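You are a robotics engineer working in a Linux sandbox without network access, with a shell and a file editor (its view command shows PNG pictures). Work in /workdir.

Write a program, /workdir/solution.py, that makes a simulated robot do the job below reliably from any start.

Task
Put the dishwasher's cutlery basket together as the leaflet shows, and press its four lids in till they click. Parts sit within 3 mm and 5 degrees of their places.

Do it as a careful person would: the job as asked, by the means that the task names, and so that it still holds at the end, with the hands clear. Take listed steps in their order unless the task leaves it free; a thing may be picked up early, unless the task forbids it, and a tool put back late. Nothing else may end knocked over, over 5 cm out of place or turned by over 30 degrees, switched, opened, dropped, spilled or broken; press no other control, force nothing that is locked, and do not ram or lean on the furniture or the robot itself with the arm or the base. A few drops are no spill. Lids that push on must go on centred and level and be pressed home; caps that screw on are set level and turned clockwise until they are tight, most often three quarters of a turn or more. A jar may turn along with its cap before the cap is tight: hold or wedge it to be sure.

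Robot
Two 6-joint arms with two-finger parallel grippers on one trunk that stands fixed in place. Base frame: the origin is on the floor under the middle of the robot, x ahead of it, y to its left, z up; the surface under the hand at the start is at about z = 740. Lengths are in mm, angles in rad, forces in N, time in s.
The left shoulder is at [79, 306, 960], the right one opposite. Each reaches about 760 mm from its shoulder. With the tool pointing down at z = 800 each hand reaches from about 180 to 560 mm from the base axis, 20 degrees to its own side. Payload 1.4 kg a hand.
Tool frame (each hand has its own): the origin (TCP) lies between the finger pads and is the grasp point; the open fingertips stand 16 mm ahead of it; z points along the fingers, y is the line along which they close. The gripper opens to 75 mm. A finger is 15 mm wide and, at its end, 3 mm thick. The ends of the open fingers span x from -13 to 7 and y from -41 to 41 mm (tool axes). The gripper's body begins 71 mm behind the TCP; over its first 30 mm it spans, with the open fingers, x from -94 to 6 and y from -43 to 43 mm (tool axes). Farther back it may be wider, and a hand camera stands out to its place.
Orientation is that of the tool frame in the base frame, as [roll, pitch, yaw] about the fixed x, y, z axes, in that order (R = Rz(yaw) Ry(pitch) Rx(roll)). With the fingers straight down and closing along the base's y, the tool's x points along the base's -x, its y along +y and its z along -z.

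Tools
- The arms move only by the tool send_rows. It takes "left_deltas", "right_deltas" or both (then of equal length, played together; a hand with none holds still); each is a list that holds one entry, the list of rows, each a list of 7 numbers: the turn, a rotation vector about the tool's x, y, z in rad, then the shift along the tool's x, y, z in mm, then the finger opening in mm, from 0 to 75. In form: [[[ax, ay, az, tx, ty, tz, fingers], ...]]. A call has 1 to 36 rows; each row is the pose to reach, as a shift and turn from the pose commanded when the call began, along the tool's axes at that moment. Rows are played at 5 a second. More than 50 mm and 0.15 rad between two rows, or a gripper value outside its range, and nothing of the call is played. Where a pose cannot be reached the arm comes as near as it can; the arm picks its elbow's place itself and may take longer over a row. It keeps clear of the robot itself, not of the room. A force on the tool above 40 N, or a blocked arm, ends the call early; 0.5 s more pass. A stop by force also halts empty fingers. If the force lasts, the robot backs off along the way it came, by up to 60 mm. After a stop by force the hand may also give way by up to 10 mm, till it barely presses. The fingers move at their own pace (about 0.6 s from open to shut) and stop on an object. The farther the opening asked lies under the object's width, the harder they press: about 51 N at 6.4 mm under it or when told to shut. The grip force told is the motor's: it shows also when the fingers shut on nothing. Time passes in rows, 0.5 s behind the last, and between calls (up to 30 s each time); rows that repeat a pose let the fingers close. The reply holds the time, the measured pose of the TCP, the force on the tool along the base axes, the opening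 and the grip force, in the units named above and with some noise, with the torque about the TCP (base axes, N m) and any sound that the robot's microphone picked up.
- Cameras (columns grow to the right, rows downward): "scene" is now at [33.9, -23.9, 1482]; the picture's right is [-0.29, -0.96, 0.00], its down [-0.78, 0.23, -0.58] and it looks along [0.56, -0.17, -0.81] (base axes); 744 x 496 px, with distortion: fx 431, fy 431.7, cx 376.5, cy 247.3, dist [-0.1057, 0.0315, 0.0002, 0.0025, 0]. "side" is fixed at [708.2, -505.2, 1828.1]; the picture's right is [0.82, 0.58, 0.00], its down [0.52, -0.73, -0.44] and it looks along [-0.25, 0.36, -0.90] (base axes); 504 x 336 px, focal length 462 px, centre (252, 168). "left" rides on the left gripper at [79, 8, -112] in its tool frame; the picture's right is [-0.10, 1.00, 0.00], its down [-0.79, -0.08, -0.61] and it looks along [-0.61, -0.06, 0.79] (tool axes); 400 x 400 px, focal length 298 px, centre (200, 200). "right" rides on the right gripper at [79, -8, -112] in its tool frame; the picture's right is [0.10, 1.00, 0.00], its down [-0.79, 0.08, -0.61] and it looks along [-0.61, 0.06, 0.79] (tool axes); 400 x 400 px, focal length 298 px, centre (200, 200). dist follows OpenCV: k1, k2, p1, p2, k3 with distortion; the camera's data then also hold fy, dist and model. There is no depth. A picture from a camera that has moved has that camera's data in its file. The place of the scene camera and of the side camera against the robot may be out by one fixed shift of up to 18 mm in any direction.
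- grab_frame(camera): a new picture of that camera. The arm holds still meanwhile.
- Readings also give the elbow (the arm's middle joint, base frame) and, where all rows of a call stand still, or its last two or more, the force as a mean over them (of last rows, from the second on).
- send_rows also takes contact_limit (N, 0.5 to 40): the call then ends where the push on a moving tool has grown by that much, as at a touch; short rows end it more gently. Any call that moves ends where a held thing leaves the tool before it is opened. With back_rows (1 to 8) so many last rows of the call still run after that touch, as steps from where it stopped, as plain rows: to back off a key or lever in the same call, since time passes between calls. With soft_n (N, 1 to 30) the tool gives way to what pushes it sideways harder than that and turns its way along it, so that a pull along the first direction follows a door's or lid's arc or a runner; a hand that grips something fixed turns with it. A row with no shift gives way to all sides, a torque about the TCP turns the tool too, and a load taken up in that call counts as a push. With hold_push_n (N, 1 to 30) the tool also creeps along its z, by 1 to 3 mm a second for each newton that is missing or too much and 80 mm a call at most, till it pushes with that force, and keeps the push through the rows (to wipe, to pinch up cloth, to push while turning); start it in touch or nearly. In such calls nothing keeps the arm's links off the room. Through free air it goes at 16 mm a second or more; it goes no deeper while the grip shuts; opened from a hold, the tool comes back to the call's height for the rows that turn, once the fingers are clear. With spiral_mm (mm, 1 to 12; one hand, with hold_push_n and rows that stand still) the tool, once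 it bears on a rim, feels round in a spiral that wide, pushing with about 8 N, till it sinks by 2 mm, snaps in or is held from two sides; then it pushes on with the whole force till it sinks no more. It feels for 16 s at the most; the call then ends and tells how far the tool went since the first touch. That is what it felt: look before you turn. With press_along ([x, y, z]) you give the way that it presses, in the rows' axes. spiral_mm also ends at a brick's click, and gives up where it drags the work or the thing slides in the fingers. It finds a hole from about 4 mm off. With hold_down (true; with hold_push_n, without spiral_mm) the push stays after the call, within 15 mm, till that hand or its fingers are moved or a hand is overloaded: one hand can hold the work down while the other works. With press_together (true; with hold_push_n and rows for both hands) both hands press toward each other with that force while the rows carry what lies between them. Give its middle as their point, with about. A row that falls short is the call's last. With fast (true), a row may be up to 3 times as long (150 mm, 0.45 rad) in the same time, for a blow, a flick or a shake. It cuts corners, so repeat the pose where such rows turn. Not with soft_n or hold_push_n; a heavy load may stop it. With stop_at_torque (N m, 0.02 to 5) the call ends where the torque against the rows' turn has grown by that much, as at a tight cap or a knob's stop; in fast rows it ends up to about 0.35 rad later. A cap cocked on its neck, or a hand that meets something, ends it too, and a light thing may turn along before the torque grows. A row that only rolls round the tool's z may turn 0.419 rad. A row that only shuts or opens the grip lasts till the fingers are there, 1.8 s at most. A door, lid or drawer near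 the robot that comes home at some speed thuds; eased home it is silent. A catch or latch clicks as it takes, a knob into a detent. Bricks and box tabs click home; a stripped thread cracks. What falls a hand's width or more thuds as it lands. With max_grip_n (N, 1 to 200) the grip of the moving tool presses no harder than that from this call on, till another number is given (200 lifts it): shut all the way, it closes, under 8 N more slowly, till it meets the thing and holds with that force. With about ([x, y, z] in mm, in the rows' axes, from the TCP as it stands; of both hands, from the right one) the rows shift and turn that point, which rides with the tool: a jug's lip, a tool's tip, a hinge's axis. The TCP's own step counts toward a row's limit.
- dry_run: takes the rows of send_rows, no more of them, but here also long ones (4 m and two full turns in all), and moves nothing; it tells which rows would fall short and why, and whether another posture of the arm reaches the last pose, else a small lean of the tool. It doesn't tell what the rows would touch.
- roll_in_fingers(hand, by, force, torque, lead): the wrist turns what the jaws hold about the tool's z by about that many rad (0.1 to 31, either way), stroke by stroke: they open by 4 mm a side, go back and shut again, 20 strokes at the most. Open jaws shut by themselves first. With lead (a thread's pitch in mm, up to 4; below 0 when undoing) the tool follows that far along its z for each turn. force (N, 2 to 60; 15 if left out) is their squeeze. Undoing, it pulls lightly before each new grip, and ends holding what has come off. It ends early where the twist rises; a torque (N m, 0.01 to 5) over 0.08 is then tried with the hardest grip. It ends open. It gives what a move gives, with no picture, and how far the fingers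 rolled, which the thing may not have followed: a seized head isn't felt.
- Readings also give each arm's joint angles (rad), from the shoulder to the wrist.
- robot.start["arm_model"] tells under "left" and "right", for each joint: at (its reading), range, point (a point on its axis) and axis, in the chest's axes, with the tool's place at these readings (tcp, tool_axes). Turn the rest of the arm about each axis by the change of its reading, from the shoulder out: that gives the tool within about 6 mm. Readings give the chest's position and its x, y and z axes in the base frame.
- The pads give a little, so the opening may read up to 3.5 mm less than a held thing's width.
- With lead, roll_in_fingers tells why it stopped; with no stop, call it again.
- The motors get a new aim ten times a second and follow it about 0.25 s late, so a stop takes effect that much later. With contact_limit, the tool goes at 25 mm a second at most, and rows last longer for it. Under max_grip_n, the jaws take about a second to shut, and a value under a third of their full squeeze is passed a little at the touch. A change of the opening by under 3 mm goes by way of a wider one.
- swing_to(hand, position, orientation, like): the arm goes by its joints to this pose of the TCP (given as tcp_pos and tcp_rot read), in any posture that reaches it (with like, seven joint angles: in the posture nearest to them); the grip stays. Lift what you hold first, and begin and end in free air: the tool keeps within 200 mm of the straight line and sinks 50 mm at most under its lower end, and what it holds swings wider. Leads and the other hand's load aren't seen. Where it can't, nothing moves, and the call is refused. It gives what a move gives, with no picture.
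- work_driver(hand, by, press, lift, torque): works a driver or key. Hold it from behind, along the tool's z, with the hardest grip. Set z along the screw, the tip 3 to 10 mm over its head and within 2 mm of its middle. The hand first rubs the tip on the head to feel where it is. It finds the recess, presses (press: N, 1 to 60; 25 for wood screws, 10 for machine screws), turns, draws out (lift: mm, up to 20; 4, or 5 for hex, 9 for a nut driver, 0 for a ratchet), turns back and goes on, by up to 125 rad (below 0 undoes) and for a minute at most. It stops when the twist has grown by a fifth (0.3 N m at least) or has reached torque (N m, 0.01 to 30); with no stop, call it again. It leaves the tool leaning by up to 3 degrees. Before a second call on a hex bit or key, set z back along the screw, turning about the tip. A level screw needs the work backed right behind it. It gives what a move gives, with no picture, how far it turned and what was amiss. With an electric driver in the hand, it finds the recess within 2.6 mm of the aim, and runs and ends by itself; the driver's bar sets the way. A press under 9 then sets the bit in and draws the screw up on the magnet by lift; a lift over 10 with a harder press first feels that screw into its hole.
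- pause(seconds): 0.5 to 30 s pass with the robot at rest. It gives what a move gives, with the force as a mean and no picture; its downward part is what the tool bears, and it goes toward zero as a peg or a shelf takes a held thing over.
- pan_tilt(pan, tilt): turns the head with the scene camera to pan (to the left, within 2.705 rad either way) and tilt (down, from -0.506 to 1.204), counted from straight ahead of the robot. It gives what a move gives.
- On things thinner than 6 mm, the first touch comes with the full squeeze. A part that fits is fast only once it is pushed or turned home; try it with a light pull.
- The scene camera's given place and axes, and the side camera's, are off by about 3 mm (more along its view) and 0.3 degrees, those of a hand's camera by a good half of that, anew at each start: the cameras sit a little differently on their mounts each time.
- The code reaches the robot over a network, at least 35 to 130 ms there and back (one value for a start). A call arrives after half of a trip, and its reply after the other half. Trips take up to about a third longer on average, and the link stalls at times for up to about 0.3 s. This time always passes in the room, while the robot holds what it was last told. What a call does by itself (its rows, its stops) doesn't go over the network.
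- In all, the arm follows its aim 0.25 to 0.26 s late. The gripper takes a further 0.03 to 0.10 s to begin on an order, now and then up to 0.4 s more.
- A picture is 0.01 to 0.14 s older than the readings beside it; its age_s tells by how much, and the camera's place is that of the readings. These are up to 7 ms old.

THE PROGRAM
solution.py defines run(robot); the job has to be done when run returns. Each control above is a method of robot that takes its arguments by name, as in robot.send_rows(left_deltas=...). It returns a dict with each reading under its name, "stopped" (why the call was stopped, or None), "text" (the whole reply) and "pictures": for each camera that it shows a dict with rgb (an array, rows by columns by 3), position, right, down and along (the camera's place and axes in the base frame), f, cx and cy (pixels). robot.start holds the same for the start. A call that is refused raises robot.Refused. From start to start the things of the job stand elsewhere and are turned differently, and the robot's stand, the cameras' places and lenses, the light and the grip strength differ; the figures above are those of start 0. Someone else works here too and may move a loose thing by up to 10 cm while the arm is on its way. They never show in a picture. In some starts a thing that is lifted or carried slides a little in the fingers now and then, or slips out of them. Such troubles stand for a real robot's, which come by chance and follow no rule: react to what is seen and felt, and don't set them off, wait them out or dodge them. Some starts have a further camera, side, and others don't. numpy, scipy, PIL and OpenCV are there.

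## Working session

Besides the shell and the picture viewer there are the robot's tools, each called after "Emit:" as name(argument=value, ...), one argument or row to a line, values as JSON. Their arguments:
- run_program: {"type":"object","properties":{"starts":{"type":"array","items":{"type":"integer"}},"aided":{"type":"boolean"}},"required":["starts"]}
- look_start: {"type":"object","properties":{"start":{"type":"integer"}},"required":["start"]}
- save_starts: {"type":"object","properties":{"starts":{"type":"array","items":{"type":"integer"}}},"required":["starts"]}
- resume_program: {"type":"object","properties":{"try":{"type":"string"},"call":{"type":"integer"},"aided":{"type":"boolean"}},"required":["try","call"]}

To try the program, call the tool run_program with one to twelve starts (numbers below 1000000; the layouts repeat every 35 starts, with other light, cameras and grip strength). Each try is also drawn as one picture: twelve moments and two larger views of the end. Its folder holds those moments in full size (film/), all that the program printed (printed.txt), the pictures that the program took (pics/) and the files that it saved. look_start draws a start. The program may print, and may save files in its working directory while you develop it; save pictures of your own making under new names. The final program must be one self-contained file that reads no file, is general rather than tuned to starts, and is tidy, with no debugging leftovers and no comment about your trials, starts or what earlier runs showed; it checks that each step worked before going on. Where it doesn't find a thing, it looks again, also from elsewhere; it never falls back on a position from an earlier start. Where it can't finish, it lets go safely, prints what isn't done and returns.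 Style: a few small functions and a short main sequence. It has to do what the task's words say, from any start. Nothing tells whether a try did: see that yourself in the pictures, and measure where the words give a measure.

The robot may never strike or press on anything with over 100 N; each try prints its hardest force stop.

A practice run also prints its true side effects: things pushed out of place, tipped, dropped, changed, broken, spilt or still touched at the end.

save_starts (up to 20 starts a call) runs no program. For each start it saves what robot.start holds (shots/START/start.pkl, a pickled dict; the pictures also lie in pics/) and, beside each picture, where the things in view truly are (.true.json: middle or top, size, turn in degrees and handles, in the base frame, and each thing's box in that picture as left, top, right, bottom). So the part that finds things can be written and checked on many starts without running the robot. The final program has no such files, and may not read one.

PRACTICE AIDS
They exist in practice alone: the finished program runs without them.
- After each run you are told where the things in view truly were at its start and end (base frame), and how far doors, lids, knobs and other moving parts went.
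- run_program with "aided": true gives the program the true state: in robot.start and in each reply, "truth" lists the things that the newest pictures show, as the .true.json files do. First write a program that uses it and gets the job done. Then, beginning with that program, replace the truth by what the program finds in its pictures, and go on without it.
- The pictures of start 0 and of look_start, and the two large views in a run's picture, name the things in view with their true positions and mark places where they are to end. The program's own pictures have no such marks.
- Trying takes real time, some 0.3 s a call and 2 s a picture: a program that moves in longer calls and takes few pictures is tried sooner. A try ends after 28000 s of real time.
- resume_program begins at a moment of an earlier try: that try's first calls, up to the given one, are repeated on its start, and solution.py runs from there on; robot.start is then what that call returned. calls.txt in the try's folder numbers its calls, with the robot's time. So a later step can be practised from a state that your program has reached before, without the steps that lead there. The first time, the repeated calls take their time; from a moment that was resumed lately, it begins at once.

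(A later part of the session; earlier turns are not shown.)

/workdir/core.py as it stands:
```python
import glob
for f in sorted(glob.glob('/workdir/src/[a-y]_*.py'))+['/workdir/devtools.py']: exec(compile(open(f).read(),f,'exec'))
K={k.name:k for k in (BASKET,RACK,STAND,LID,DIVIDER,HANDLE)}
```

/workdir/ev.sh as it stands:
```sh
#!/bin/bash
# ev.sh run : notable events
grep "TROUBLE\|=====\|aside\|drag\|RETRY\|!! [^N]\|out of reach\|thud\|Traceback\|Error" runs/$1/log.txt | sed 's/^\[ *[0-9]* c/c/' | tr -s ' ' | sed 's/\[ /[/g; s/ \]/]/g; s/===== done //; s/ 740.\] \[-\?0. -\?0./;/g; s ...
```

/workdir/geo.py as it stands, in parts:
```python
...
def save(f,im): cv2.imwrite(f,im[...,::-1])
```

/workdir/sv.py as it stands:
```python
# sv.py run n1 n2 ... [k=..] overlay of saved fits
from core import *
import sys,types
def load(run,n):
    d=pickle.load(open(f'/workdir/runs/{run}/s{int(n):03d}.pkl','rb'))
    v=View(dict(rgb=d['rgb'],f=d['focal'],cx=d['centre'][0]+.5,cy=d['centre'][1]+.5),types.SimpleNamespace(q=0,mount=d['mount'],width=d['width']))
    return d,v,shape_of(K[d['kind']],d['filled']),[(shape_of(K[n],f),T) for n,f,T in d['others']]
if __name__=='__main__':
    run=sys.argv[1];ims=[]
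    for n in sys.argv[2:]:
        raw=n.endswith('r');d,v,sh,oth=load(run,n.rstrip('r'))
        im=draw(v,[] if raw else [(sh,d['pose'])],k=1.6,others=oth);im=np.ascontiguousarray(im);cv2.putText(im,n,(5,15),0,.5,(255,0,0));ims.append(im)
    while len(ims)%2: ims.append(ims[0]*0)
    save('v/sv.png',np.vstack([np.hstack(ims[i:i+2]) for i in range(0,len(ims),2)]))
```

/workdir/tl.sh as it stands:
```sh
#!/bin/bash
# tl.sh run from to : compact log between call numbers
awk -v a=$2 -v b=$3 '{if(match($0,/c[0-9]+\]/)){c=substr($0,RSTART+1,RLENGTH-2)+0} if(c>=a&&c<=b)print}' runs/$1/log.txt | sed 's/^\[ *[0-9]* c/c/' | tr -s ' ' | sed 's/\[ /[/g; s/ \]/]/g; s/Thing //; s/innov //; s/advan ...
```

Emit:
run_program(
  starts=[1015,1016,1017,1018,1019,1020,1021,1022,1023,1024,1025,1026],
)

```text
start 1015: the program ran to its end; ended at 635 s after 388 calls; force stops 0; side effects: cb spine on the floor; picture: runs/029_start1015/film.png
truly, at the start (base frame, mm): dishwasher cutlery basket middle [560.0, -107.0, 787.0], turned -95.0 degrees; basket divider middle [535.0, 136.0, 787.0], turned 9.0 degrees; basket divider middle [542.0, 97.0, 787.0], turned 9.0 degrees; basket divider middle [548.0, 57.0, 787.0], turned 9.0 degrees; basket handle middle [528.0, -315.0, 813.0], turned 27.0 degrees; slotted basket lid middle [314.0, 127.0, 751.0], turned -176.0 degrees; slotted basket lid middle [417.0, -120.0, 751.0], turned -117.0 degrees; slotted basket lid middle [350.0, -226.0, 751.0], turned 9.0 degrees; slotted basket lid middle [372.0, -321.0, 751.0], turned 4.0 degrees; gear cover middle [328.0, 451.0, 752.0], turned -90.0 degrees; toothed window arm middle [324.0, 280.0, 746.0], turned -88.0 degrees; bronze foot bearing middle [425.0, 406.0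, 746.0], turned -90.0 degrees; thumb nut middle [425.0, 466.0, 747.0], turned -90.0 degrees; toothed window arm middle [408.0, 280.0, 746.0], turned -93.0 degrees; handle stand middle [528.0, -315.0, 751.0], turned 27.0 degrees; spacer ring middle [500.0, 261.0, 744.0], turned -90.0 degrees
truly, at the end (base frame, mm): dishwasher cutlery basket middle [344.0, -5.0, 787.0], turned -134.0 degrees; basket divider middle [311.0, -41.0, 785.0], turned -44.0 degrees; basket divider middle [378.0, 30.0, 785.0], turned -44.0 degrees; basket divider middle [345.0, -5.0, 785.0], turned -44.0 degrees; basket handle middle [114.0, -442.0, 3.0], turned 161.0 degrees; slotted basket lid middle [314.0, 127.0, 751.0], turned -176.0 degrees; slotted basket lid middle [276.0, 39.0, 751.0], turned -134.0 degrees; slotted basket lid middle [413.0, 139.0, 751.0], turned 67.0 degrees; slotted basket lid middle [328.0, -352.0, 751.0], turned -179.0 degrees; gear cover middle [328.0, 451.0, 752.0], turned -90.0 degrees; toothed window arm middle [324.0, 280.0, 746.0], turned -88.0 degrees; bronze foot bearing middle [425.0, 406.0, 746.0], turned -90.0 degrees; thumb nut middle [425.0, 466.0, 747.0], turned -90.0 degrees; toothed window arm middle [408.0, 280.0, 746.0], turned -93.0 degrees; handle stand middle [528.0, -315.0, 751.0], turned 27.0 degrees; bamboo linen tray middle [500.0, -555.0, 762.0], turned -90.0 degrees
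trouble: the basket is not where it was
trouble: the basket is not where it was
trouble: the basket is not where it was
trouble: the basket is not where it was
trouble: the basket was not found
trouble: the basket was not found
trouble: the basket was not found
trouble: the basket was not found
trouble: the basket was not found
trouble: the basket was not found
not put in: handle, lid, lid, lid, lid
615 s

start 1016: the program ran to its end; ended at 594 s after 390 calls; force stops 0; side effects: none; picture: runs/029_start1016/film.png
truly, at the start (base frame, mm): dishwasher cutlery basket middle [430.0, -94.0, 787.0], turned 34.0 degrees; basket divider middle [415.0, 136.0, 787.0], turned 4.0 degrees; basket divider middle [418.0, 96.0, 787.0], turned 4.0 degrees; basket divider middle [421.0, 56.0, 787.0], turned 4.0 degrees; basket handle middle [438.0, -308.0, 813.0], turned 0.0 degrees; slotted basket lid middle [209.0, -135.0, 751.0], turned -16.0 degrees; slotted basket lid middle [231.0, 149.0, 751.0], turned -131.0 degrees; slotted basket lid middle [223.0, 34.0, 751.0], turned 98.0 degrees; slotted basket lid middle [274.0, -276.0, 751.0], turned -119.0 degrees; bronze foot bearing middle [325.0, 456.0, 746.0], turned -90.0 degrees; toothed window arm middle [307.0, 330.0, 746.0], turned -93.0 degrees; gear cover middle [228.0, 501.0, 752.0], turned -90.0 degrees; toothed window arm middle [223.0, 330.0, 746.0], turned -88.0 degrees; thumb nut middle [325.0, 516.0, 747.0], turned -90.0 degrees; handle stand middle [438.0, -308.0, 751.0], turned 0.0 degrees; spacer ring middle [400.0, 311.0, 744.0], turned -90.0 degrees
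truly, at the end (base frame, mm): dishwasher cutlery basket middle [416.0, -113.0, 787.0], turned 47.0 degrees; basket divider middle [382.0, -149.0, 785.0], turned -43.0 degrees; basket divider middle [417.0, -114.0, 785.0], turned -43.0 degrees; basket divider middle [449.0, -77.0, 785.0], turned -43.0 degrees; basket handle middle [416.0, -113.0, 811.0], turned 47.0 degrees; slotted basket lid middle [401.0, -169.0, 838.0], turned -132.0 degrees; slotted basket lid middle [471.0, -94.0, 838.0], turned 46.0 degrees; slotted basket lid middle [432.0, -58.0, 838.0], turned -133.0 degrees; slotted basket lid middle [361.0, -133.0, 838.0], turned 46.0 degrees; toothed window arm middle [223.0, 330.0, 746.0], turned -88.0 degrees; gear cover middle [228.0, 501.0, 752.0], turned -90.0 degrees; toothed window arm middle [307.0, 330.0, 746.0], turned -93.0 degrees; bronze foot bearing middle [325.0, 456.0, 746.0], turned -90.0 degrees; thumb nut middle [325.0, 516.0, 747.0], turned -90.0 degrees; spacer ring middle [400.0, 311.0, 744.0], turned -90.0 degrees; bamboo linen tray middle [400.0, -505.0, 762.0], turned -90.0 degrees
the basket is put together
531 s

start 1017: the program ran to its end; ended at 536 s after 328 calls; force stops 0; side effects: none; picture: runs/029_start1017/film.png
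truly, at the start (base frame, mm): dishwasher cutlery basket middle [498.0, 5.0, 787.0], turned -64.0 degrees; basket divider middle [488.0, 288.0, 787.0], turned -16.0 degrees; basket divider middle [476.0, 249.0, 787.0], turned -16.0 degrees; basket divider middle [465.0, 211.0, 787.0], turned -16.0 degrees; basket handle middle [498.0, -187.0, 813.0], turned 2.0 degrees; slotted basket lid middle [297.0, 211.0, 751.0], turned 18.0 degrees; slotted basket lid middle [269.0, 109.0, 751.0], turned -80.0 degrees; slotted basket lid middle [328.0, -8.0, 751.0], turned 136.0 degrees; slotted basket lid middle [342.0, -132.0, 751.0], turned -100.0 degrees; toothed window arm middle [273.0, 430.0, 746.0], turned -88.0 degrees; toothed window arm middle [357.0, 430.0, 746.0], turned -93.0 degrees; gear cover middle [278.0, 601.0, 752.0], turned -90.0 degrees; bronze foot bearing middle [375.0, 556.0, 746.0], turned -90.0 degrees; thumb nut middle [375.0, 616.0, 747.0], turned -90.0 degrees; handle stand middle [498.0, -187.0, 751.0], turned 2.0 degrees; spacer ring middle [450.0, 411.0, 744.0], turned -90.0 degrees
truly, at the end (base frame, mm): dishwasher cutlery basket middle [449.0, 17.0, 787.0], turned -90.0 degrees; basket divider middle [449.0, 67.0, 785.0], turned 0.0 degrees; basket divider middle [450.0, 18.0, 785.0], turned 0.0 degrees; basket divider middle [450.0, -32.0, 785.0], turned 0.0 degrees; basket handle middle [450.0, 17.0, 811.0], turned 90.0 degrees; slotted basket lid middle [423.0, -34.0, 838.0], turned 90.0 degrees; slotted basket lid middle [422.0, 69.0, 838.0], turned 90.0 degrees; slotted basket lid middle [476.0, 69.0, 838.0], turned 90.0 degrees; slotted basket lid middle [477.0, -34.0, 838.0], turned -90.0 degrees; toothed window arm middle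 [273.0, 430.0, 746.0], turned -88.0 degrees; toothed window arm middle [357.0, 430.0, 746.0], turned -93.0 degrees; bamboo linen tray middle [450.0, -405.0, 762.0], turned -90.0 degrees; gear cover middle [278.0, 601.0, 752.0], turned -90.0 degrees; spacer ring middle [450.0, 411.0, 744.0], turned -90.0 degrees; bronze foot bearing middle [375.0, 556.0, 746.0], turned -90.0 degrees; spacer ring middle [450.0, 353.0, 744.0], turned -90.0 degrees
trouble: the basket is not where it was
the basket is put together
508 s

start 1018: the program ran to its end; ended at 505 s after 323 calls; force stops 0; side effects: none; picture: runs/029_start1018/film.png
truly, at the start (base frame, mm): dishwasher cutlery basket middle [560.0, -35.0, 787.0], turned -89.0 degrees; basket divider middle [541.0, 187.0, 787.0], turned 0.0 degrees; basket divider middle [541.0, 147.0, 787.0], turned 0.0 degrees; basket divider middle [542.0, 107.0, 787.0], turned 0.0 degrees; basket handle middle [545.0, -310.0, 813.0], turned -6.0 degrees; slotted basket lid middle [397.0, 180.0, 751.0], turned 28.0 degrees; slotted basket lid middle [300.0, 26.0, 751.0], turned -88.0 degrees; slotted basket lid middle [423.0, -98.0, 751.0], turned -92.0 degrees; slotted basket lid middle [323.0, -163.0, 751.0], turned -75.0 degrees; gear cover middle [328.0, 501.0, 752.0], turned -90.0 degrees; toothed window arm middle [324.0, 330.0, 746.0], turned -88.0 degrees; bronze foot bearing middle [425.0, 456.0, 746.0], turned -90.0 degrees; toothed window arm middle [408.0, 330.0, 746.0], turned -93.0 degrees; thumb nut middle [425.0, 516.0, 747.0], turned -90.0 degrees; handle stand middle [545.0, -310.0, 751.0], turned -6.0 degrees; spacer ring middle [500.0, 311.0, 744.0], turned -90.0 degrees
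truly, at the end (base frame, mm): dishwasher cutlery basket middle [452.0, -62.0, 787.0], turned -104.0 degrees; basket divider middle [464.0, -14.0, 785.0], turned -14.0 degrees; basket divider middle [453.0, -62.0, 785.0], turned -14.0 degrees; basket divider middle [441.0, -109.0, 785.0], turned -14.0 degrees; basket handle middle [453.0, -61.0, 811.0], turned 76.0 degrees; slotted basket lid middle [439.0, -5.0, 838.0], turned 76.0 degrees; slotted basket lid middle [466.0, -118.0, 838.0], turned -103.0 degrees; slotted basket lid middle [491.0, -18.0, 838.0], turned -104.0 degrees; slotted basket lid middle [414.0, -105.0, 838.0], turned -104.0 degrees; toothed window arm middle [324.0, 330.0, 746.0], turned -88.0 degrees; gear cover middle [328.0, 501.0, 752.0], turned -90.0 degrees; toothed window arm middle [408.0, 330.0, 746.0], turned -93.0 degrees; bronze foot bearing middle [425.0, 456.0, 746.0], turned -90.0 degrees; thumb nut middle [425.0, 516.0, 747.0], turned -90.0 degrees; bamboo linen tray middle [500.0, -505.0, 762.0], turned -90.0 degrees; spacer ring middle [500.0, 311.0, 744.0], turned -90.0 degrees
the basket is put together
482 s

start 1019: the program ran to its end; ended at 627 s after 379 calls; force stops 0; side effects: none; picture: runs/029_start1019/film.png
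truly, at the start (base frame, mm): dishwasher cutlery basket middle [530.0, -61.0, 787.0], turned -89.0 degrees; basket divider middle [512.0, 178.0, 787.0], turned 17.0 degrees; basket divider middle [523.0, 139.0, 787.0], turned 17.0 degrees; basket divider middle [535.0, 101.0, 787.0], turned 17.0 degrees; basket handle middle [561.0, -245.0, 813.0], turned -4.0 degrees; slotted basket lid middle [339.0, 183.0, 751.0], turned 123.0 degrees; slotted basket lid middle [379.0, 33.0, 751.0], turned -53.0 degrees; slotted basket lid middle [345.0, -148.0, 751.0], turned 136.0 degrees; slotted basket lid middle [353.0, -267.0, 751.0], turned 38.0 degrees; gear cover middle [328.0, 501.0, 752.0], turned -90.0 degrees; toothed window arm middle [323.0, 330.0, 746.0], turned -88.0 degrees; bronze foot bearing middle [425.0, 456.0, 746.0], turned -90.0 degrees; toothed window arm middle [407.0, 330.0, 746.0], turned -93.0 degrees; thumb nut middle [425.0, 516.0, 747.0], turned -90.0 degrees; spacer ring middle [500.0, 311.0, 744.0], turned -90.0 degrees; gear top plate middle [328.0, 701.0, 748.0], turned -92.0 degrees
truly, at the end (base frame, mm): dishwasher cutlery basket middle [439.0, -51.0, 787.0], turned -102.0 degrees; basket divider middle [429.0, -100.0, 785.0], turned -12.0 degrees; basket divider middle [450.0, -3.0, 785.0], turned -12.0 degrees; basket divider middle [439.0, -51.0, 785.0], turned -12.0 degrees; basket handle middle [439.0, -52.0, 811.0], turned 78.0 degrees; slotted basket lid middle [424.0, 5.0, 838.0], turned 78.0 degrees; slotted basket lid middle [476.0, -7.0, 838.0], turned -102.0 degrees; slotted basket lid middle [402.0, -96.0, 838.0], turned 78.0 degrees; slotted basket lid middle [454.0, -107.0, 838.0], turned 78.0 degrees; toothed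 window arm middle [323.0, 330.0, 746.0], turned -88.0 degrees; gear cover middle [328.0, 501.0, 752.0], turned -90.0 degrees; toothed window arm middle [407.0, 330.0, 746.0], turned -93.0 degrees; bronze foot bearing middle [425.0, 456.0, 746.0], turned -90.0 degrees; thumb nut middle [425.0, 516.0, 747.0], turned -90.0 degrees; bamboo linen tray middle [500.0, -505.0, 762.0], turned -90.0 degrees; spacer ring middle [500.0, 311.0, 744.0], turned -90.0 degrees
trouble: the basket is not where it was
the basket is put together
551 s

start 1020: the program ran to its end; ended at 518 s after 318 calls; force stops 0; side effects: none; picture: runs/029_start1020/film.png
truly, at the start (base frame, mm): dishwasher cutlery basket middle [565.0, -23.0, 787.0], turned -3.0 degrees; basket divider middle [487.0, 294.0, 787.0], turned -1.0 degrees; basket divider middle [486.0, 254.0, 787.0], turned -1.0 degrees; basket divider middle [485.0, 214.0, 787.0], turned -1.0 degrees; basket handle middle [563.0, -160.0, 813.0], turned -6.0 degrees; slotted basket lid middle [603.0, 128.0, 751.0], turned 31.0 degrees; slotted basket lid middle [444.0, 128.0, 751.0], turned -149.0 degrees; slotted basket lid middle [376.0, 14.0, 751.0], turned -176.0 degrees; slotted basket lid middle [374.0, -134.0, 751.0], turned -104.0 degrees; divider stand middle [486.0, 254.0, 751.0], turned -1.0 degrees; handle stand middle [563.0, -160.0, 751.0], turned -6.0 degrees; spacer ring middle [550.0, 353.0, 744.0], turned -90.0 degrees; toothed window arm middle [373.0, 430.0, 746.0], turned -88.0 degrees; bamboo linen tray middle [550.0, -405.0, 762.0], turned -90.0 degrees; toothed window arm middle [457.0, 430.0, 746.0], turned -93.0 degrees; track shoe middle [610.0, 353.0, 746.0], turned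 -90.0 degrees
truly, at the end (base frame, mm): dishwasher cutlery basket middle [467.0, 12.0, 787.0], turned -1.0 degrees; basket divider middle [417.0, 12.0, 785.0], turned -91.0 degrees; basket divider middle [467.0, 12.0, 785.0], turned -91.0 degrees; basket divider middle [516.0, 12.0, 785.0], turned -91.0 degrees; basket handle middle [467.0, 12.0, 811.0], turned -1.0 degrees; slotted basket lid middle [415.0, 40.0, 838.0], turned 0.0 degrees; slotted basket lid middle [518.0, 38.0, 838.0], turned 179.0 degrees; slotted basket lid middle [415.0, -14.0, 838.0], turned -180.0 degrees; slotted basket lid middle [518.0, -15.0, 838.0], turned -1.0 degrees; toothed window arm middle [373.0, 430.0, 746.0], turned -88.0 degrees; toothed window arm middle [457.0, 430.0, 746.0], turned -93.0 degrees; gear cover middle [378.0, 601.0, 752.0], turned -90.0 degrees; bronze foot bearing middle [475.0, 556.0, 746.0], turned -90.0 degrees; divider stand middle [486.0, 254.0, 751.0], turned -1.0 degrees; bamboo linen tray middle [550.0, -405.0, 762.0], turned -90.0 degrees; spacer ring middle [550.0, 411.0, 744.0], turned -90.0 degrees
the basket is put together
490 s

start 1021: the program ran to its end; ended at 607 s after 368 calls; force stops 0; side effects: none; picture: runs/029_start1021/film.png
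truly, at the start (base frame, mm): dishwasher cutlery basket middle [513.0, -12.0, 787.0], turned 93.0 degrees; basket divider middle [523.0, 243.0, 787.0], turned -1.0 degrees; basket divider middle [522.0, 203.0, 787.0], turned -1.0 degrees; basket divider middle [521.0, 163.0, 787.0], turned -1.0 degrees; basket handle middle [429.0, -224.0, 813.0], turned -29.0 degrees; slotted basket lid middle [385.0, 106.0, 751.0], turned -61.0 degrees; slotted basket lid middle [384.0, -52.0, 751.0], turned 73.0 degrees; slotted basket lid middle [279.0, -95.0, 751.0], turned 160.0 degrees; slotted basket lid middle [274.0, -233.0, 751.0], turned 141.0 degrees; toothed window arm middle [274.0, 380.0, 746.0], turned -88.0 degrees; gear cover middle [278.0, 551.0, 752.0], turned -90.0 degrees; toothed window arm middle [358.0, 380.0, 746.0], turned -93.0 degrees; bronze foot bearing middle [375.0, 506.0, 746.0], turned -90.0 degrees; thumb nut middle [375.0, 566.0, 747.0], turned -90.0 degrees; spacer ring middle [450.0, 361.0, 744.0], turned -90.0 degrees; handle stand middle [429.0, -224.0, 751.0], turned -29.0 degrees
truly, at the end (base frame, mm): dishwasher cutlery basket middle [483.0, -7.0, 787.0], turned 88.0 degrees; basket divider middle [485.0, 42.0, 785.0], turned -2.0 degrees; basket divider middle [483.0, -7.0, 785.0], turned -2.0 degrees; basket divider middle [482.0, -57.0, 785.0], turned -2.0 degrees; basket handle middle [484.0, -7.0, 811.0], turned 88.0 degrees; slotted basket lid middle [511.0, 44.0, 838.0], turned 88.0 degrees; slotted basket lid middle [455.0, -58.0, 838.0], turned 88.0 degrees; slotted basket lid middle [509.0, -59.0, 838.0], turned 89.0 degrees; slotted basket lid middle [458.0, 45.0, 838.0], turned 88.0 degrees; toothed window arm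 middle [274.0, 380.0, 746.0], turned -88.0 degrees; toothed window arm middle [358.0, 380.0, 746.0], turned -93.0 degrees; gear cover middle [278.0, 551.0, 752.0], turned -90.0 degrees; bronze foot bearing middle [375.0, 506.0, 746.0], turned -90.0 degrees; bamboo linen tray middle [450.0, -455.0, 762.0], turned -90.0 degrees; spacer ring middle [450.0, 361.0, 744.0], turned -90.0 degrees; thumb nut middle [375.0, 566.0, 747.0], turned -90.0 degrees
trouble: the lid is not where it was
trouble: the lid is not where it was
the basket is put together
546 s

start 1022: the program ran to its end; ended at 497 s after 298 calls; force stops 0; side effects: none; picture: runs/029_start1022/film.png
truly, at the start (base frame, mm): dishwasher cutlery basket middle [507.0, -75.0, 787.0], turned -115.0 degrees; basket divider middle [445.0, 198.0, 787.0], turned 0.0 degrees; basket divider middle [445.0, 158.0, 787.0], turned 0.0 degrees; basket divider middle [445.0, 118.0, 787.0], turned 0.0 degrees; basket handle middle [510.0, -274.0, 813.0], turned -7.0 degrees; slotted basket lid middle [304.0, 161.0, 751.0], turned -10.0 degrees; slotted basket lid middle [342.0, -124.0, 751.0], turned 179.0 degrees; slotted basket lid middle [306.0, 26.0, 751.0], turned 165.0 degrees; slotted basket lid middle [355.0, -288.0, 751.0], turned 83.0 degrees; handle stand middle [510.0, -274.0, 751.0], turned -7.0 degrees; divider stand middle [445.0, 158.0, 751.0], turned 0.0 degrees; bamboo linen tray middle [450.0, -505.0, 762.0], turned -90.0 degrees; spacer ring middle [450.0, 253.0, 744.0], turned -90.0 degrees; toothed window arm middle [274.0, 330.0, 746.0], turned -88.0 degrees; toothed window arm middle [358.0, 330.0, 746.0], turned -93.0 degrees; track shoe middle [510.0,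 253.0, 746.0], turned -90.0 degrees
truly, at the end (base frame, mm): dishwasher cutlery basket middle [461.0, -47.0, 787.0], turned -91.0 degrees; basket divider middle [462.0, 2.0, 785.0], turned -1.0 degrees; basket divider middle [461.0, -47.0, 785.0], turned -1.0 degrees; basket divider middle [460.0, -97.0, 785.0], turned -1.0 degrees; basket handle middle [461.0, -47.0, 811.0], turned 89.0 degrees; slotted basket lid middle [436.0, 5.0, 838.0], turned 89.0 degrees; slotted basket lid middle [487.0, -99.0, 838.0], turned 89.0 degrees; slotted basket lid middle [489.0, 4.0, 838.0], turned -91.0 degrees; slotted basket lid middle [434.0, -98.0, 838.0], turned 89.0 degrees; toothed window arm middle [274.0, 330.0, 746.0], turned -88.0 degrees; gear cover middle [278.0, 501.0, 752.0], turned -90.0 degrees; toothed window arm middle [358.0, 330.0, 746.0], turned -93.0 degrees; bronze foot bearing middle [375.0, 456.0, 746.0], turned -90.0 degrees; thumb nut middle [375.0, 516.0, 747.0], turned -90.0 degrees; spacer ring middle [450.0, 311.0, 744.0], turned -90.0 degrees; bamboo linen tray middle [450.0, -505.0, 762.0], turned -90.0 degrees
the basket is put together
467 s

start 1023: the program ran to its end; ended at 486 s after 309 calls; force stops 0; side effects: none; picture: runs/029_start1023/film.png
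truly, at the start (base frame, mm): dishwasher cutlery basket middle [489.0, -47.0, 787.0], turned -94.0 degrees; basket divider middle [459.0, 221.0, 787.0], turned 36.0 degrees; basket divider middle [482.0, 189.0, 787.0], turned 36.0 degrees; basket divider middle [506.0, 156.0, 787.0], turned 36.0 degrees; basket handle middle [561.0, -221.0, 813.0], turned -7.0 degrees; slotted basket lid middle [341.0, 229.0, 751.0], turned -157.0 degrees; slotted basket lid middle [355.0, 105.0, 751.0], turned 77.0 degrees; slotted basket lid middle [292.0, -46.0, 751.0], turned 156.0 degrees; slotted basket lid middle [303.0, -221.0, 751.0], turned -61.0 degrees; toothed window arm middle [273.0, 380.0, 746.0], turned -88.0 degrees; gear cover middle [278.0, 551.0, 752.0], turned -90.0 degrees; toothed window arm middle [357.0, 380.0, 746.0], turned -93.0 degrees; bronze foot bearing middle [375.0, 506.0, 746.0], turned -90.0 degrees; thumb nut middle [375.0, 566.0, 747.0], turned -90.0 degrees; spacer ring middle [450.0, 361.0, 744.0], turned -90.0 degrees; spacer ring middle [450.0, 303.0, 744.0], turned -90.0 degrees
truly, at the end (base frame, mm): dishwasher cutlery basket middle [458.0, -23.0, 787.0], turned -88.0 degrees; basket divider middle [456.0, 26.0, 785.0], turned 2.0 degrees; basket divider middle [457.0, -23.0, 785.0], turned 2.0 degrees; basket divider middle [459.0, -72.0, 785.0], turned 2.0 degrees; basket handle middle [458.0, -24.0, 811.0], turned 92.0 degrees; slotted basket lid middle [432.0, -76.0, 838.0], turned -88.0 degrees; slotted basket lid middle [429.0, 27.0, 838.0], turned 91.0 degrees; slotted basket lid middle [483.0, 29.0, 838.0], turned -89.0 degrees; slotted basket lid middle [486.0, -74.0, 838.0], turned -89.0 degrees; toothed window arm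 middle [273.0, 380.0, 746.0], turned -88.0 degrees; toothed window arm middle [357.0, 380.0, 746.0], turned -93.0 degrees; gear cover middle [278.0, 551.0, 752.0], turned -90.0 degrees; bronze foot bearing middle [375.0, 506.0, 746.0], turned -90.0 degrees; bamboo linen tray middle [450.0, -455.0, 762.0], turned -90.0 degrees; spacer ring middle [450.0, 361.0, 744.0], turned -90.0 degrees; thumb nut middle [375.0, 566.0, 747.0], turned -90.0 degrees
the basket is put together
458 s

start 1024: the program ran to its end; ended at 639 s after 389 calls; force stops 0; side effects: none; picture: runs/029_start1024/film.png
truly, at the start (base frame, mm): dishwasher cutlery basket middle [543.0, -71.0, 787.0], turned -87.0 degrees; basket divider middle [467.0, 163.0, 787.0], turned -26.0 degrees; basket divider middle [450.0, 127.0, 787.0], turned -26.0 degrees; basket divider middle [432.0, 90.0, 787.0], turned -26.0 degrees; basket handle middle [496.0, -285.0, 813.0], turned 11.0 degrees; slotted basket lid middle [305.0, 134.0, 751.0], turned -35.0 degrees; slotted basket lid middle [407.0, -15.0, 751.0], turned 56.0 degrees; slotted basket lid middle [414.0, -180.0, 751.0], turned -100.0 degrees; slotted basket lid middle [321.0, -218.0, 751.0], turned 96.0 degrees; gear cover middle [328.0, 501.0, 752.0], turned -90.0 degrees; toothed window arm middle [323.0, 330.0, 746.0], turned -88.0 degrees; bronze foot bearing middle [425.0, 456.0, 746.0], turned -90.0 degrees; toothed window arm middle [407.0, 330.0, 746.0], turned -93.0 degrees; thumb nut middle [425.0, 516.0, 747.0], turned -90.0 degrees; handle stand middle [496.0, -285.0, 751.0], turned 11.0 degrees; spacer ring middle [500.0, 311.0, 744.0], turned -90.0 degrees
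truly, at the end (base frame, mm): dishwasher cutlery basket middle [439.0, -115.0, 787.0], turned -138.0 degrees; basket divider middle [439.0, -115.0, 785.0], turned -48.0 degrees; basket divider middle [475.0, -82.0, 785.0], turned -48.0 degrees; basket divider middle [403.0, -148.0, 785.0], turned -47.0 degrees; basket handle middle [439.0, -115.0, 811.0], turned 42.0 degrees; slotted basket lid middle [495.0, -100.0, 838.0], turned -137.0 degrees; slotted basket lid middle [459.0, -61.0, 838.0], turned 43.0 degrees; slotted basket lid middle [419.0, -170.0, 838.0], turned -137.0 degrees; slotted basket lid middle [383.0, -130.0, 838.0], turned 42.0 degrees; toothed window arm middle [323.0, 330.0, 746.0], turned -88.0 degrees; gear cover middle [328.0, 501.0, 752.0], turned -90.0 degrees; toothed window arm middle [407.0, 330.0, 746.0], turned -93.0 degrees; bronze foot bearing middle [425.0, 456.0, 746.0], turned -90.0 degrees; thumb nut middle [425.0, 516.0, 747.0], turned -90.0 degrees; handle stand middle [496.0, -285.0, 751.0], turned 11.0 degrees; bamboo linen tray middle [500.0, -505.0, 762.0], turned -90.0 degrees
the basket is put together
586 s

start 1025: the program ran to its end; ended at 600 s after 359 calls; force stops 0; side effects: none; picture: runs/029_start1025/film.png
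truly, at the start (base frame, mm): dishwasher cutlery basket middle [536.0, -50.0, 787.0], turned 80.0 degrees; basket divider middle [537.0, 190.0, 787.0], turned 7.0 degrees; basket divider middle [542.0, 151.0, 787.0], turned 7.0 degrees; basket divider middle [547.0, 111.0, 787.0], turned 7.0 degrees; basket handle middle [525.0, -232.0, 813.0], turned 6.0 degrees; slotted basket lid middle [387.0, 159.0, 751.0], turned 11.0 degrees; slotted basket lid middle [401.0, 7.0, 751.0], turned -115.0 degrees; slotted basket lid middle [309.0, 39.0, 751.0], turned 93.0 degrees; slotted basket lid middle [323.0, -177.0, 751.0], turned -174.0 degrees; toothed window arm middle [324.0, 380.0, 746.0], turned -88.0 degrees; gear cover middle [328.0, 551.0, 752.0], turned -90.0 degrees; toothed window arm middle [408.0, 380.0, 746.0], turned -93.0 degrees; bronze foot bearing middle [425.0, 506.0, 746.0], turned -90.0 degrees; thumb nut middle [425.0, 566.0, 747.0], turned -90.0 degrees; handle stand middle [525.0, -232.0, 751.0], turned 6.0 degrees; spacer ring middle [500.0, 361.0, 744.0], turned -90.0 degrees
truly, at the end (base frame, mm): dishwasher cutlery basket middle [442.0, -51.0, 787.0], turned 89.0 degrees; basket divider middle [441.0, -101.0, 785.0], turned -1.0 degrees; basket divider middle [443.0, -3.0, 785.0], turned -1.0 degrees; basket divider middle [442.0, -51.0, 785.0], turned -1.0 degrees; basket handle middle [443.0, -51.0, 811.0], turned 89.0 degrees; slotted basket lid middle [417.0, 1.0, 838.0], turned 89.0 degrees; slotted basket lid middle [414.0, -102.0, 838.0], turned 89.0 degrees; slotted basket lid middle [470.0, 0.0, 838.0], turned 89.0 degrees; slotted basket lid middle [468.0, -103.0, 838.0], turned 89.0 degrees; toothed window arm middle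 [324.0, 380.0, 746.0], turned -88.0 degrees; toothed window arm middle [408.0, 380.0, 746.0], turned -93.0 degrees; gear cover middle [328.0, 551.0, 752.0], turned -90.0 degrees; bronze foot bearing middle [425.0, 506.0, 746.0], turned -90.0 degrees; thumb nut middle [425.0, 566.0, 747.0], turned -90.0 degrees; spacer ring middle [500.0, 361.0, 744.0], turned -90.0 degrees; spacer ring middle [500.0, 303.0, 744.0], turned -90.0 degrees
trouble: the lid is not where it was
the basket is put together
557 s

start 1026: the program ran to its end; ended at 507 s after 304 calls; force stops 0; side effects: none; picture: runs/029_start1026/film.png
truly, at the start (base frame, mm): dishwasher cutlery basket middle [401.0, -50.0, 787.0], turned -91.0 degrees; basket divider middle [375.0, 184.0, 787.0], turned 13.0 degrees; basket divider middle [384.0, 145.0, 787.0], turned 13.0 degrees; basket divider middle [393.0, 106.0, 787.0], turned 13.0 degrees; basket handle middle [458.0, -286.0, 813.0], turned -1.0 degrees; slotted basket lid middle [237.0, 199.0, 751.0], turned -175.0 degrees; slotted basket lid middle [248.0, 34.0, 751.0], turned 4.0 degrees; slotted basket lid middle [259.0, -69.0, 751.0], turned -5.0 degrees; slotted basket lid middle [221.0, -239.0, 751.0], turned 66.0 degrees; handle stand middle [458.0, -286.0, 751.0], turned -1.0 degrees; divider stand middle [384.0, 145.0, 751.0], turned 13.0 degrees; spacer ring middle [400.0, 253.0, 744.0], turned -90.0 degrees; track shoe middle [460.0, 253.0, 746.0], turned -90.0 degrees; leaflet middle [649.0, -30.0, 873.0], turned -88.0 degrees; bamboo linen tray middle [400.0, -505.0, 762.0], turned -90.0 degrees; toothed window arm middle [224.0, 330.0, 746.0], turned -88.0 degrees
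truly, at the end (base frame, mm): dishwasher cutlery basket middle [395.0, -47.0, 787.0], turned -92.0 degrees; basket divider middle [394.0, -96.0, 785.0], turned -2.0 degrees; basket divider middle [395.0, -47.0, 785.0], turned -2.0 degrees; basket divider middle [397.0, 2.0, 785.0], turned -2.0 degrees; basket handle middle [396.0, -47.0, 811.0], turned 88.0 degrees; slotted basket lid middle [370.0, 5.0, 838.0], turned -92.0 degrees; slotted basket lid middle [424.0, 4.0, 838.0], turned 88.0 degrees; slotted basket lid middle [420.0, -99.0, 838.0], turned -92.0 degrees; slotted basket lid middle [367.0, -98.0, 838.0], turned 88.0 degrees; toothed window arm middle [224.0, 330.0, 746.0], turned -88.0 degrees; gear cover middle [228.0, 501.0, 752.0], turned -90.0 degrees; toothed window arm middle [308.0, 330.0, 746.0], turned -93.0 degrees; bronze foot bearing middle [325.0, 456.0, 746.0], turned -90.0 degrees; thumb nut middle [325.0, 516.0, 747.0], turned -90.0 degrees; bamboo linen tray middle [400.0, -505.0, 762.0], turned -90.0 degrees; spacer ring middle [400.0, 311.0, 744.0], turned -90.0 degrees
the basket is put together
471 s
```

```bash
cd /workdir && ./ev.sh 029_start1015 140
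```

```text
c18] drag right [565.6 -57.8; -95.7] -> [385. -160.; -120.] lids 3 ease [0.08]|c30] aside [318.5 -9.7; -120.] [318.6 -8.8 740.9] [0.1 0.1 -120.3]|c48] aside [328.5 -349.7; 180.] [327.9 -349.9 740.3] [-0. 0.1 179.9]|c64] aside [428.5 60.3; 90.] [429.8 61.1 742.3] [-0.2 -0.2 90.]|c75] T basket is not where it was|c86] drag right [560.5 -108.5; -95.4] -> [445. -130.; -135.] lids 0 ease [0.21]|c135] divider 2|c186] divider 1|c224] divider 0|c240] T basket is not where it was|c248] T basket is not where it was|c256] T basket is not where it was|c278] T basket was not found|c298] T basket was not found|c318] T basket was not found|c338] T basket was not found|c358] T basket was not found|c378] T basket was not found|c388] !! None ['heard: thud, thud']|
```

View /workdir/runs/029_start1015/film.png

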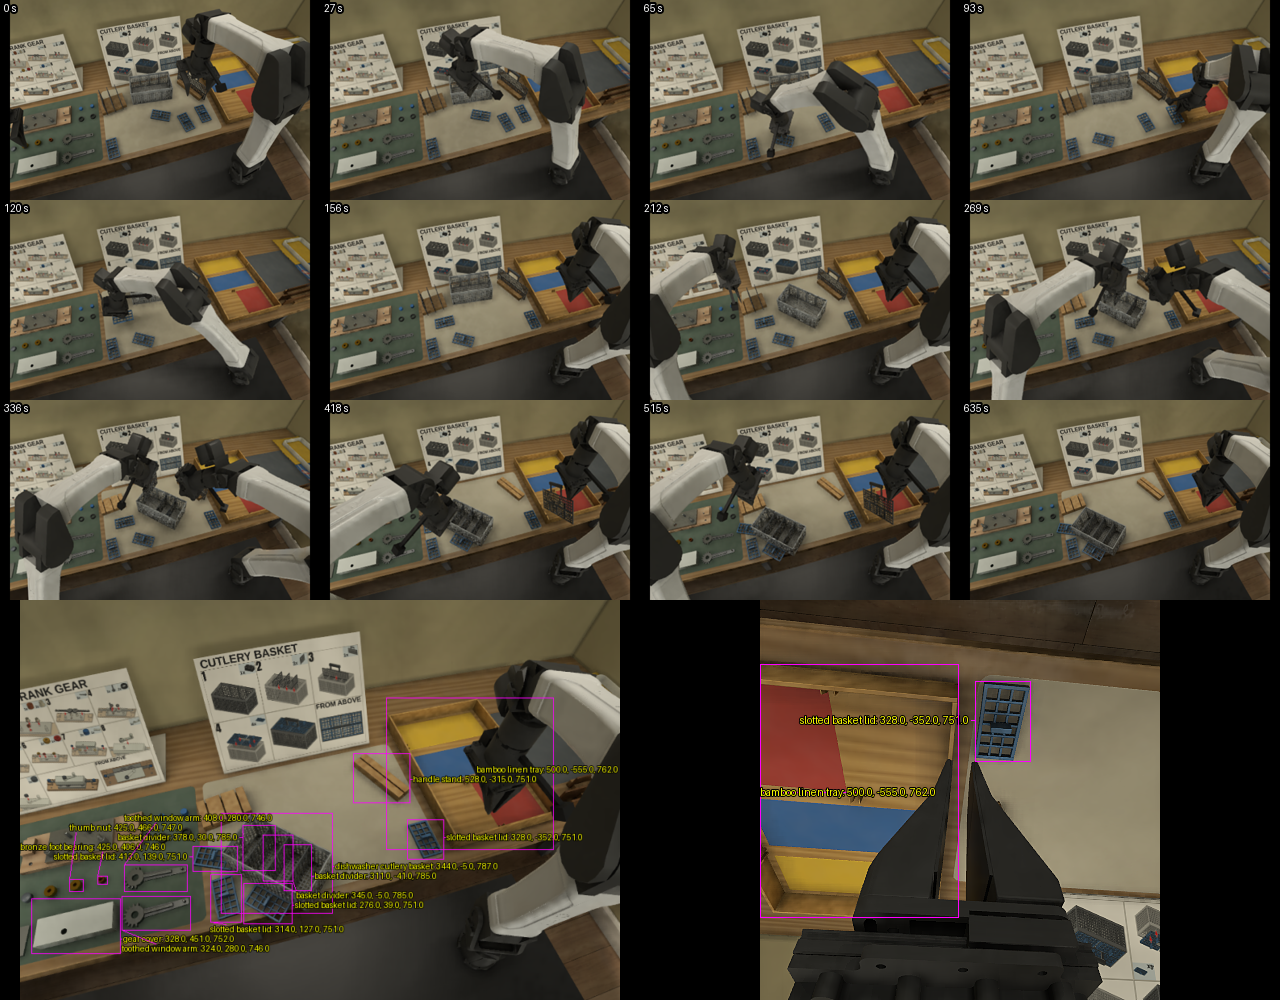

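```bash
cd /workdir && ./tl.sh 029_start1015 222 282 150; ./tl.sh 029_start1015 378 390; sed -n 236,262p runs/029_start1015/calls.txt | cut -c1-150
```

```text
c222] p 0.2 short -1.5 err [0.06 0.15 0.12 -2.02 -0.16 -1.61] z 20.8
c223] p 0.0 short -0.9 err [-0.03 0.33 0.06 -2.21 -0.54 -1.17] z 9.6
c224] p 0.0 short 1.7 err [-0.04 0.27 0.06 -1.49 -0.24 1.48] z 3.2
c224] ===== done divider 0
c227] see#154 left basket s 153.7 q 0.54 [-0.02 0.04 0.43 0.05 -1.25 1.29]
c227] plan right handle 0 [455. -348.9 827.] [-180. 20. -153.2] room 1.02
c227] travel left [260. 400. 1000.] [180. 0. 180.] spare 0.0
c228] travel right [455. -348.9 927.] [-180. 20. -153.2] spare 12.1
c230] see#155 right stand s 33.2 q 0.98 [0.21 -0.1 -0.42 -0.56 -2.47 1.1]
c234] see#156 right stand s 31.7 q 0.88 [-0.04 0.11 -0.19 -0.58 -1.5 0.36]
c237] grasp stand miss [-0.06 0.07 -0.12 -0.23 0.08 -0.25] after [-0.06 0.06 -0.12 -0.56 -0.19 -0.88] width 2.2
c238] travel right [377.2 -187.2 957.7] [-180. 23.1 -133.4] spare 3.3
c240] see#157 right basket s 6.5 q 0.05 [0.05 0.01 -0.4 -2.94 0.42 1.09]
c240] TROUBLE the basket is not where it was
c241] travel right [260. -400. 1000.] [180. 0. 180.] spare 53.8
c242] travel left [334.5 -22.8 965.] [180. 15. 131.4] spare 57.8
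c244] travel left [288.9 23. 976.7] [-180. 10. 130.8] spare 121.2
c246] see#159 left lid s 5.2 q 0.45 [0.17 0.01 -0.18 1.71 1.77 1.69]
c246] see#163 left basket s 53.3 q 0.3 [-0.36 0.3 -1.82 -2.11 6.27 0.77]
c246] found basket [408. -86.9 740.] [-0. 0. -133.9] 53 0.3
c246] see#175 left basket s 53.6 q 0.31 [-0.27 0.26 0.09 -0.13 -0.34 0.44]
c246] travel right [349.3 -148.4 957.2] [180. 23.2 -133.8] spare 0.8
c248] see#177 right basket s 5.5 q 0.04 [0.07 0.15 -0.67 -6.79 0.96 3.31]
c248] TROUBLE the basket is not where it was
c249] travel right [260. -400. 1000.] [180. 0. 180.] spare 5.9
c250] travel left [319.7 -0.1 976.7] [180. 10. 132.] spare 118.5
c252] travel left [260.6 60.9 976.7] [180. 10. 131.4] spare 76.4
c254] see#179 left lid s 1.8 q 0.07 [-0.62 0.35 0.22 -3.76 -4.7 -1.16]
c254] see#185 left basket s 53.9 q 0.28 [-0.27 0.06 4.34 -0.89 -1.17 0.35]
c254] found basket [378.5 -40.2 740.] [-0. 0. -133.6] 54 0.28
c254] see#200 left basket s 53.8 q 0.28 [-0.23 0.08 0.04 -0.03 -0.21 0.28]
c254] travel right [319.7 -102.8 957.2] [180. 23.2 -133.1] spare 0.0
c256] see#202 right basket s 7.5 q 0.05 [0.07 0.37 -0.52 -4.67 2.48 2.47]
c256] TROUBLE the basket is not where it was
c257] travel right [260. -400. 1000.] [180. 0. 180.] spare 0.0
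c258] travel left [287.8 44.6 976.7] [-180. 10. 133.] spare 78.8
c260] travel left [228.5 105.3 976.7] [180. 10. 132.6] spare 29.2
c262] see#204 left lid s 0.6 q 0.02 [-0.78 0.16 0.01 -1.06 -5.52 -4.28]
c262] see#208 left rack s 18.6 q 1.24 [0.09 0.13 0.37 -0.37 4.11 -0.13]
c262] see#209 left lid s 0.3 q 0.02 [-0.5 0.21 0.86 -1.13 1.11 1.5]
c262] see#212 left basket s 7.8 q 0.05 [-0.14 0.01 -0.2 7.68 -3.18 -0.96]
c262] travel left [211.8 231.1 986.6] [180. 5. 158.2] spare 19.9
c264] travel left [289.4 156.3 976.7] [180. 10. 149.5] spare 24.1
c266] travel left [427.5 209.7 976.7] [-180. 10. 167.4] spare 40.5
c268] travel left [412.1 61.3 976.7] [180. 10. 146.9] spare 149.1
c270] see#214 left lid s 9.0 q 0.54 [0.38 0.22 0.2 -1.19 3.59 -2.16]
c270] see#217 left rack s 16.9 q 1.12 [0.05 0.05 -0.05 -0.21 -0.11 -0.94]
c270] see#218 left stand s 9.3 q 0.91 [0.11 -0.05 -0.07 -0.64 0.35 -1.24]
c270] see#219 left lid s 0.2 q 0.01 [-0.51 -0.31 -0.55 0.41 1.86 -1.28]
c270] see#221 left rack s 26.2 q 1.15 [0.18 0.08 0.1 0.94 3.7 -2.09]
c270] see#222 left lid s 0.4 q 0.01 [-0.09 -0.67 0.59 1.38 -0.19 1.89]
c270] see#223 left rack s 32.6 q 1.24 [-0.91 -0.07 -0.95 -0.1 -4.18 1.68]
c270] see#224 left stand s 16.7 q 1.15 [-0.11 0.11 0.15 0.26 -0.72 1.25]
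c270] see#225 left lid s 0.2 q 0.01 [0.62 -0.08 0.61 -0.66 0.78 1.4]
c270] see#226 left basket s 7.9 q 0.05 [-0.06 0.07 -0.13 5.21 -2.43 -0.45]
c270] travel left [183.7 159.1 986.7] [180. 5. 133.6] spare 27.9
c272] travel left [276.5 298.8 976.8] [-180. 10. -178.3] spare 14.8
c274] travel left [462.4 142.9 965.1] [180. 15. 159.7] spare 13.3
c276] travel left [349.7 200.2 976.8] [180. 10. 162.4] spare 76.5
c278] see#228 left lid s 11.0 q 0.56 [0.04 -0.06 0.07 0.21 0.74 0.25]
c278] see#229 left rack s 19.5 q 1.18 [0.06 0.04 -0.07 0.01 -0.35 -0.95]
c278] see#230 left lid s 1.1 q 0.26 [0.17 -0.07 -0.07 1.49 2.02 2.35]
c278] see#233 left rack s 19.6 q 1.22 [0.03 0.14 0.18 0.44 1.18 -1.02]
c278] see#234 left lid s 0.0 q 0.0 [-0. -0.02 -0.01 -0.04 0.36 -0.25]
c278] see#235 left rack s 33.1 q 1.17 [-0.2 -0.28 -0.18 -0.52 -3.95 2.28]
c278] see#237 left lid s 0.2 q 0.01 [0.02 -0.05 0.05 0.22 0.75 0.25]
c278] TROUBLE the basket was not found
c278] travel left [286.7 42.5 976.8] [-180. 10. 132.6] spare 77.4
c280] travel left [227.5 103.4 976.8] [180. 10. 132.1] spare 29.9
c282] see#239 left lid s 1.0 q 0.04 [-0.89 0.06 0.05 0.27 -5.51 -5.68]
c282] see#243 left rack s 19.8 q 1.28 [0.02 0. -0.14 -0.33 -0.57 -0.39]
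c282] see#244 left lid s -0.1 q -0.01 [-0.07 -0.02 -0.14 1.49 -2.03 0.87]
c282] travel left [211.9 231.1 986.7] [180. 5. 158.2] spare 20.4
c378] see#398 left lid s 11.3 q 0.56 [0.08 0.09 -0.01 -1.13 0.84 -0.41]
c378] see#399 left rack s 19.7 q 1.19 [-0.08 0.08 -0.02 -0.33 -0.37 -0.51]
c378] see#400 left lid s 0.5 q 0.13 [-0.07 0.02 0. 0.19 -0.73 -0.89]
c378] see#403 left rack s 20.0 q 1.23 [0.03 0.12 0.14 0.31 0.81 -0.94]
c378] see#404 left lid s 0.4 q 0.02 [-0.47 -0.58 -0.42 2.19 -0.31 -1.]
c378] see#405 left rack s 33.3 q 1.18 [-0.17 -0.25 -0.1 0.56 -2.32 1.76]
c378] see#407 left lid s 0.5 q 0.03 [-0.04 0.15 -0.19 0.35 -2.74 -0.2]
c378] TROUBLE the basket was not found
c378] travel left [260. 400. 1000.] [180. 0. 180.] spare 56.8
c388] !! None ['heard: thud, thud']
236 380.1 s send_rows
237 381.4 s send_rows
238 384.2 s send_rows
239 386.5 s send_rows
240 386.6 s grab_frame
241 389.5 s send_rows
242 392.4 s send_rows
243 396.6 s send_rows
244 396.6 s grab_frame
245 398.4 s send_rows
246 398.4 s grab_frame
247 407.8 s send_rows
248 407.8 s grab_frame
249 410.8 s send_rows
250 414.0 s send_rows
251 415.7 s send_rows
252 415.8 s grab_frame
253 418.1 s send_rows
254 418.2 s grab_frame
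255 429.9 s send_rows
256 429.9 s grab_frame
257 432.8 s send_rows
258 436.4 s send_rows
259 437.9 s send_rows
260 438.0 s grab_frame
261 440.1 s send_rows
262 440.2 s grab_frame
```

```bash
cd /workdir && python3 sv.py 029_start1015 156r 157r 177r 175r && ls runs/029_start1015/film | head -20
```

```text
00_0s.png
01_27s.png
02_65s.png
03_93s.png
04_120s.png
05_156s.png
06_212s.png
07_269s.png
08_336s.png
09_418s.png
10_515s.png
11_635s.png
```

View /workdir/v/sv.png

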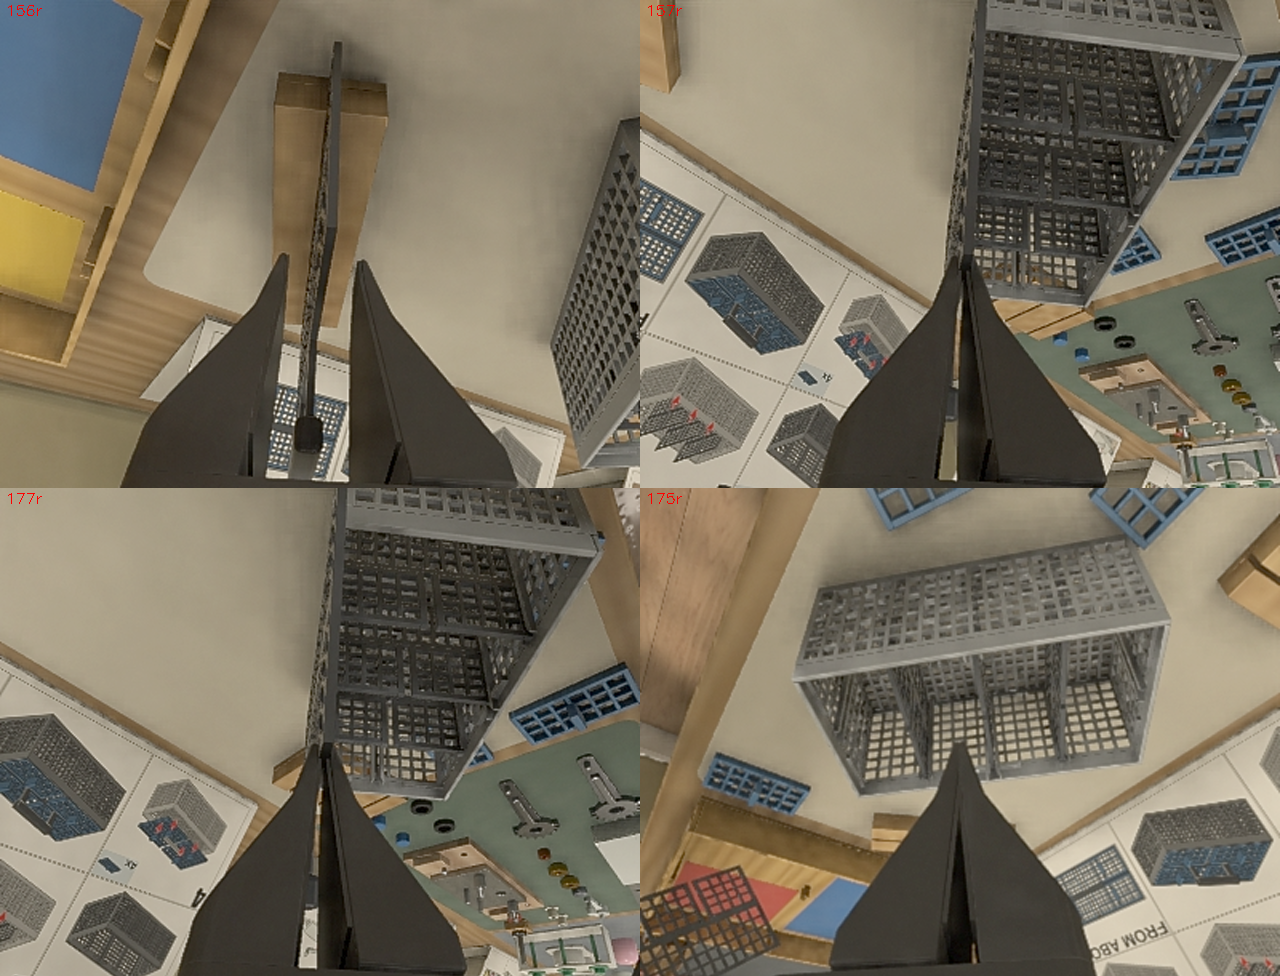

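```bash
cd /workdir && python3 -c "
from PIL import Image
a=Image.open('runs/029_start1015/film/09_418s.png');print(a.size)
w,h=a.size
a.crop((int(w*.6),int(h*.2),w,int(h*.8))).resize((int(w*.4*2.5),int(h*.6*2.5)),Image.LANCZOS).save('v/a.png')"; ls runs/029_start1015/pics | sed -n 1,5p; ls runs/029_start1015/pics | wc -l
```

```text
(640, 400)
000_left.json
000_left.png
000_right.json
000_right.png
000_scene.json
250
```

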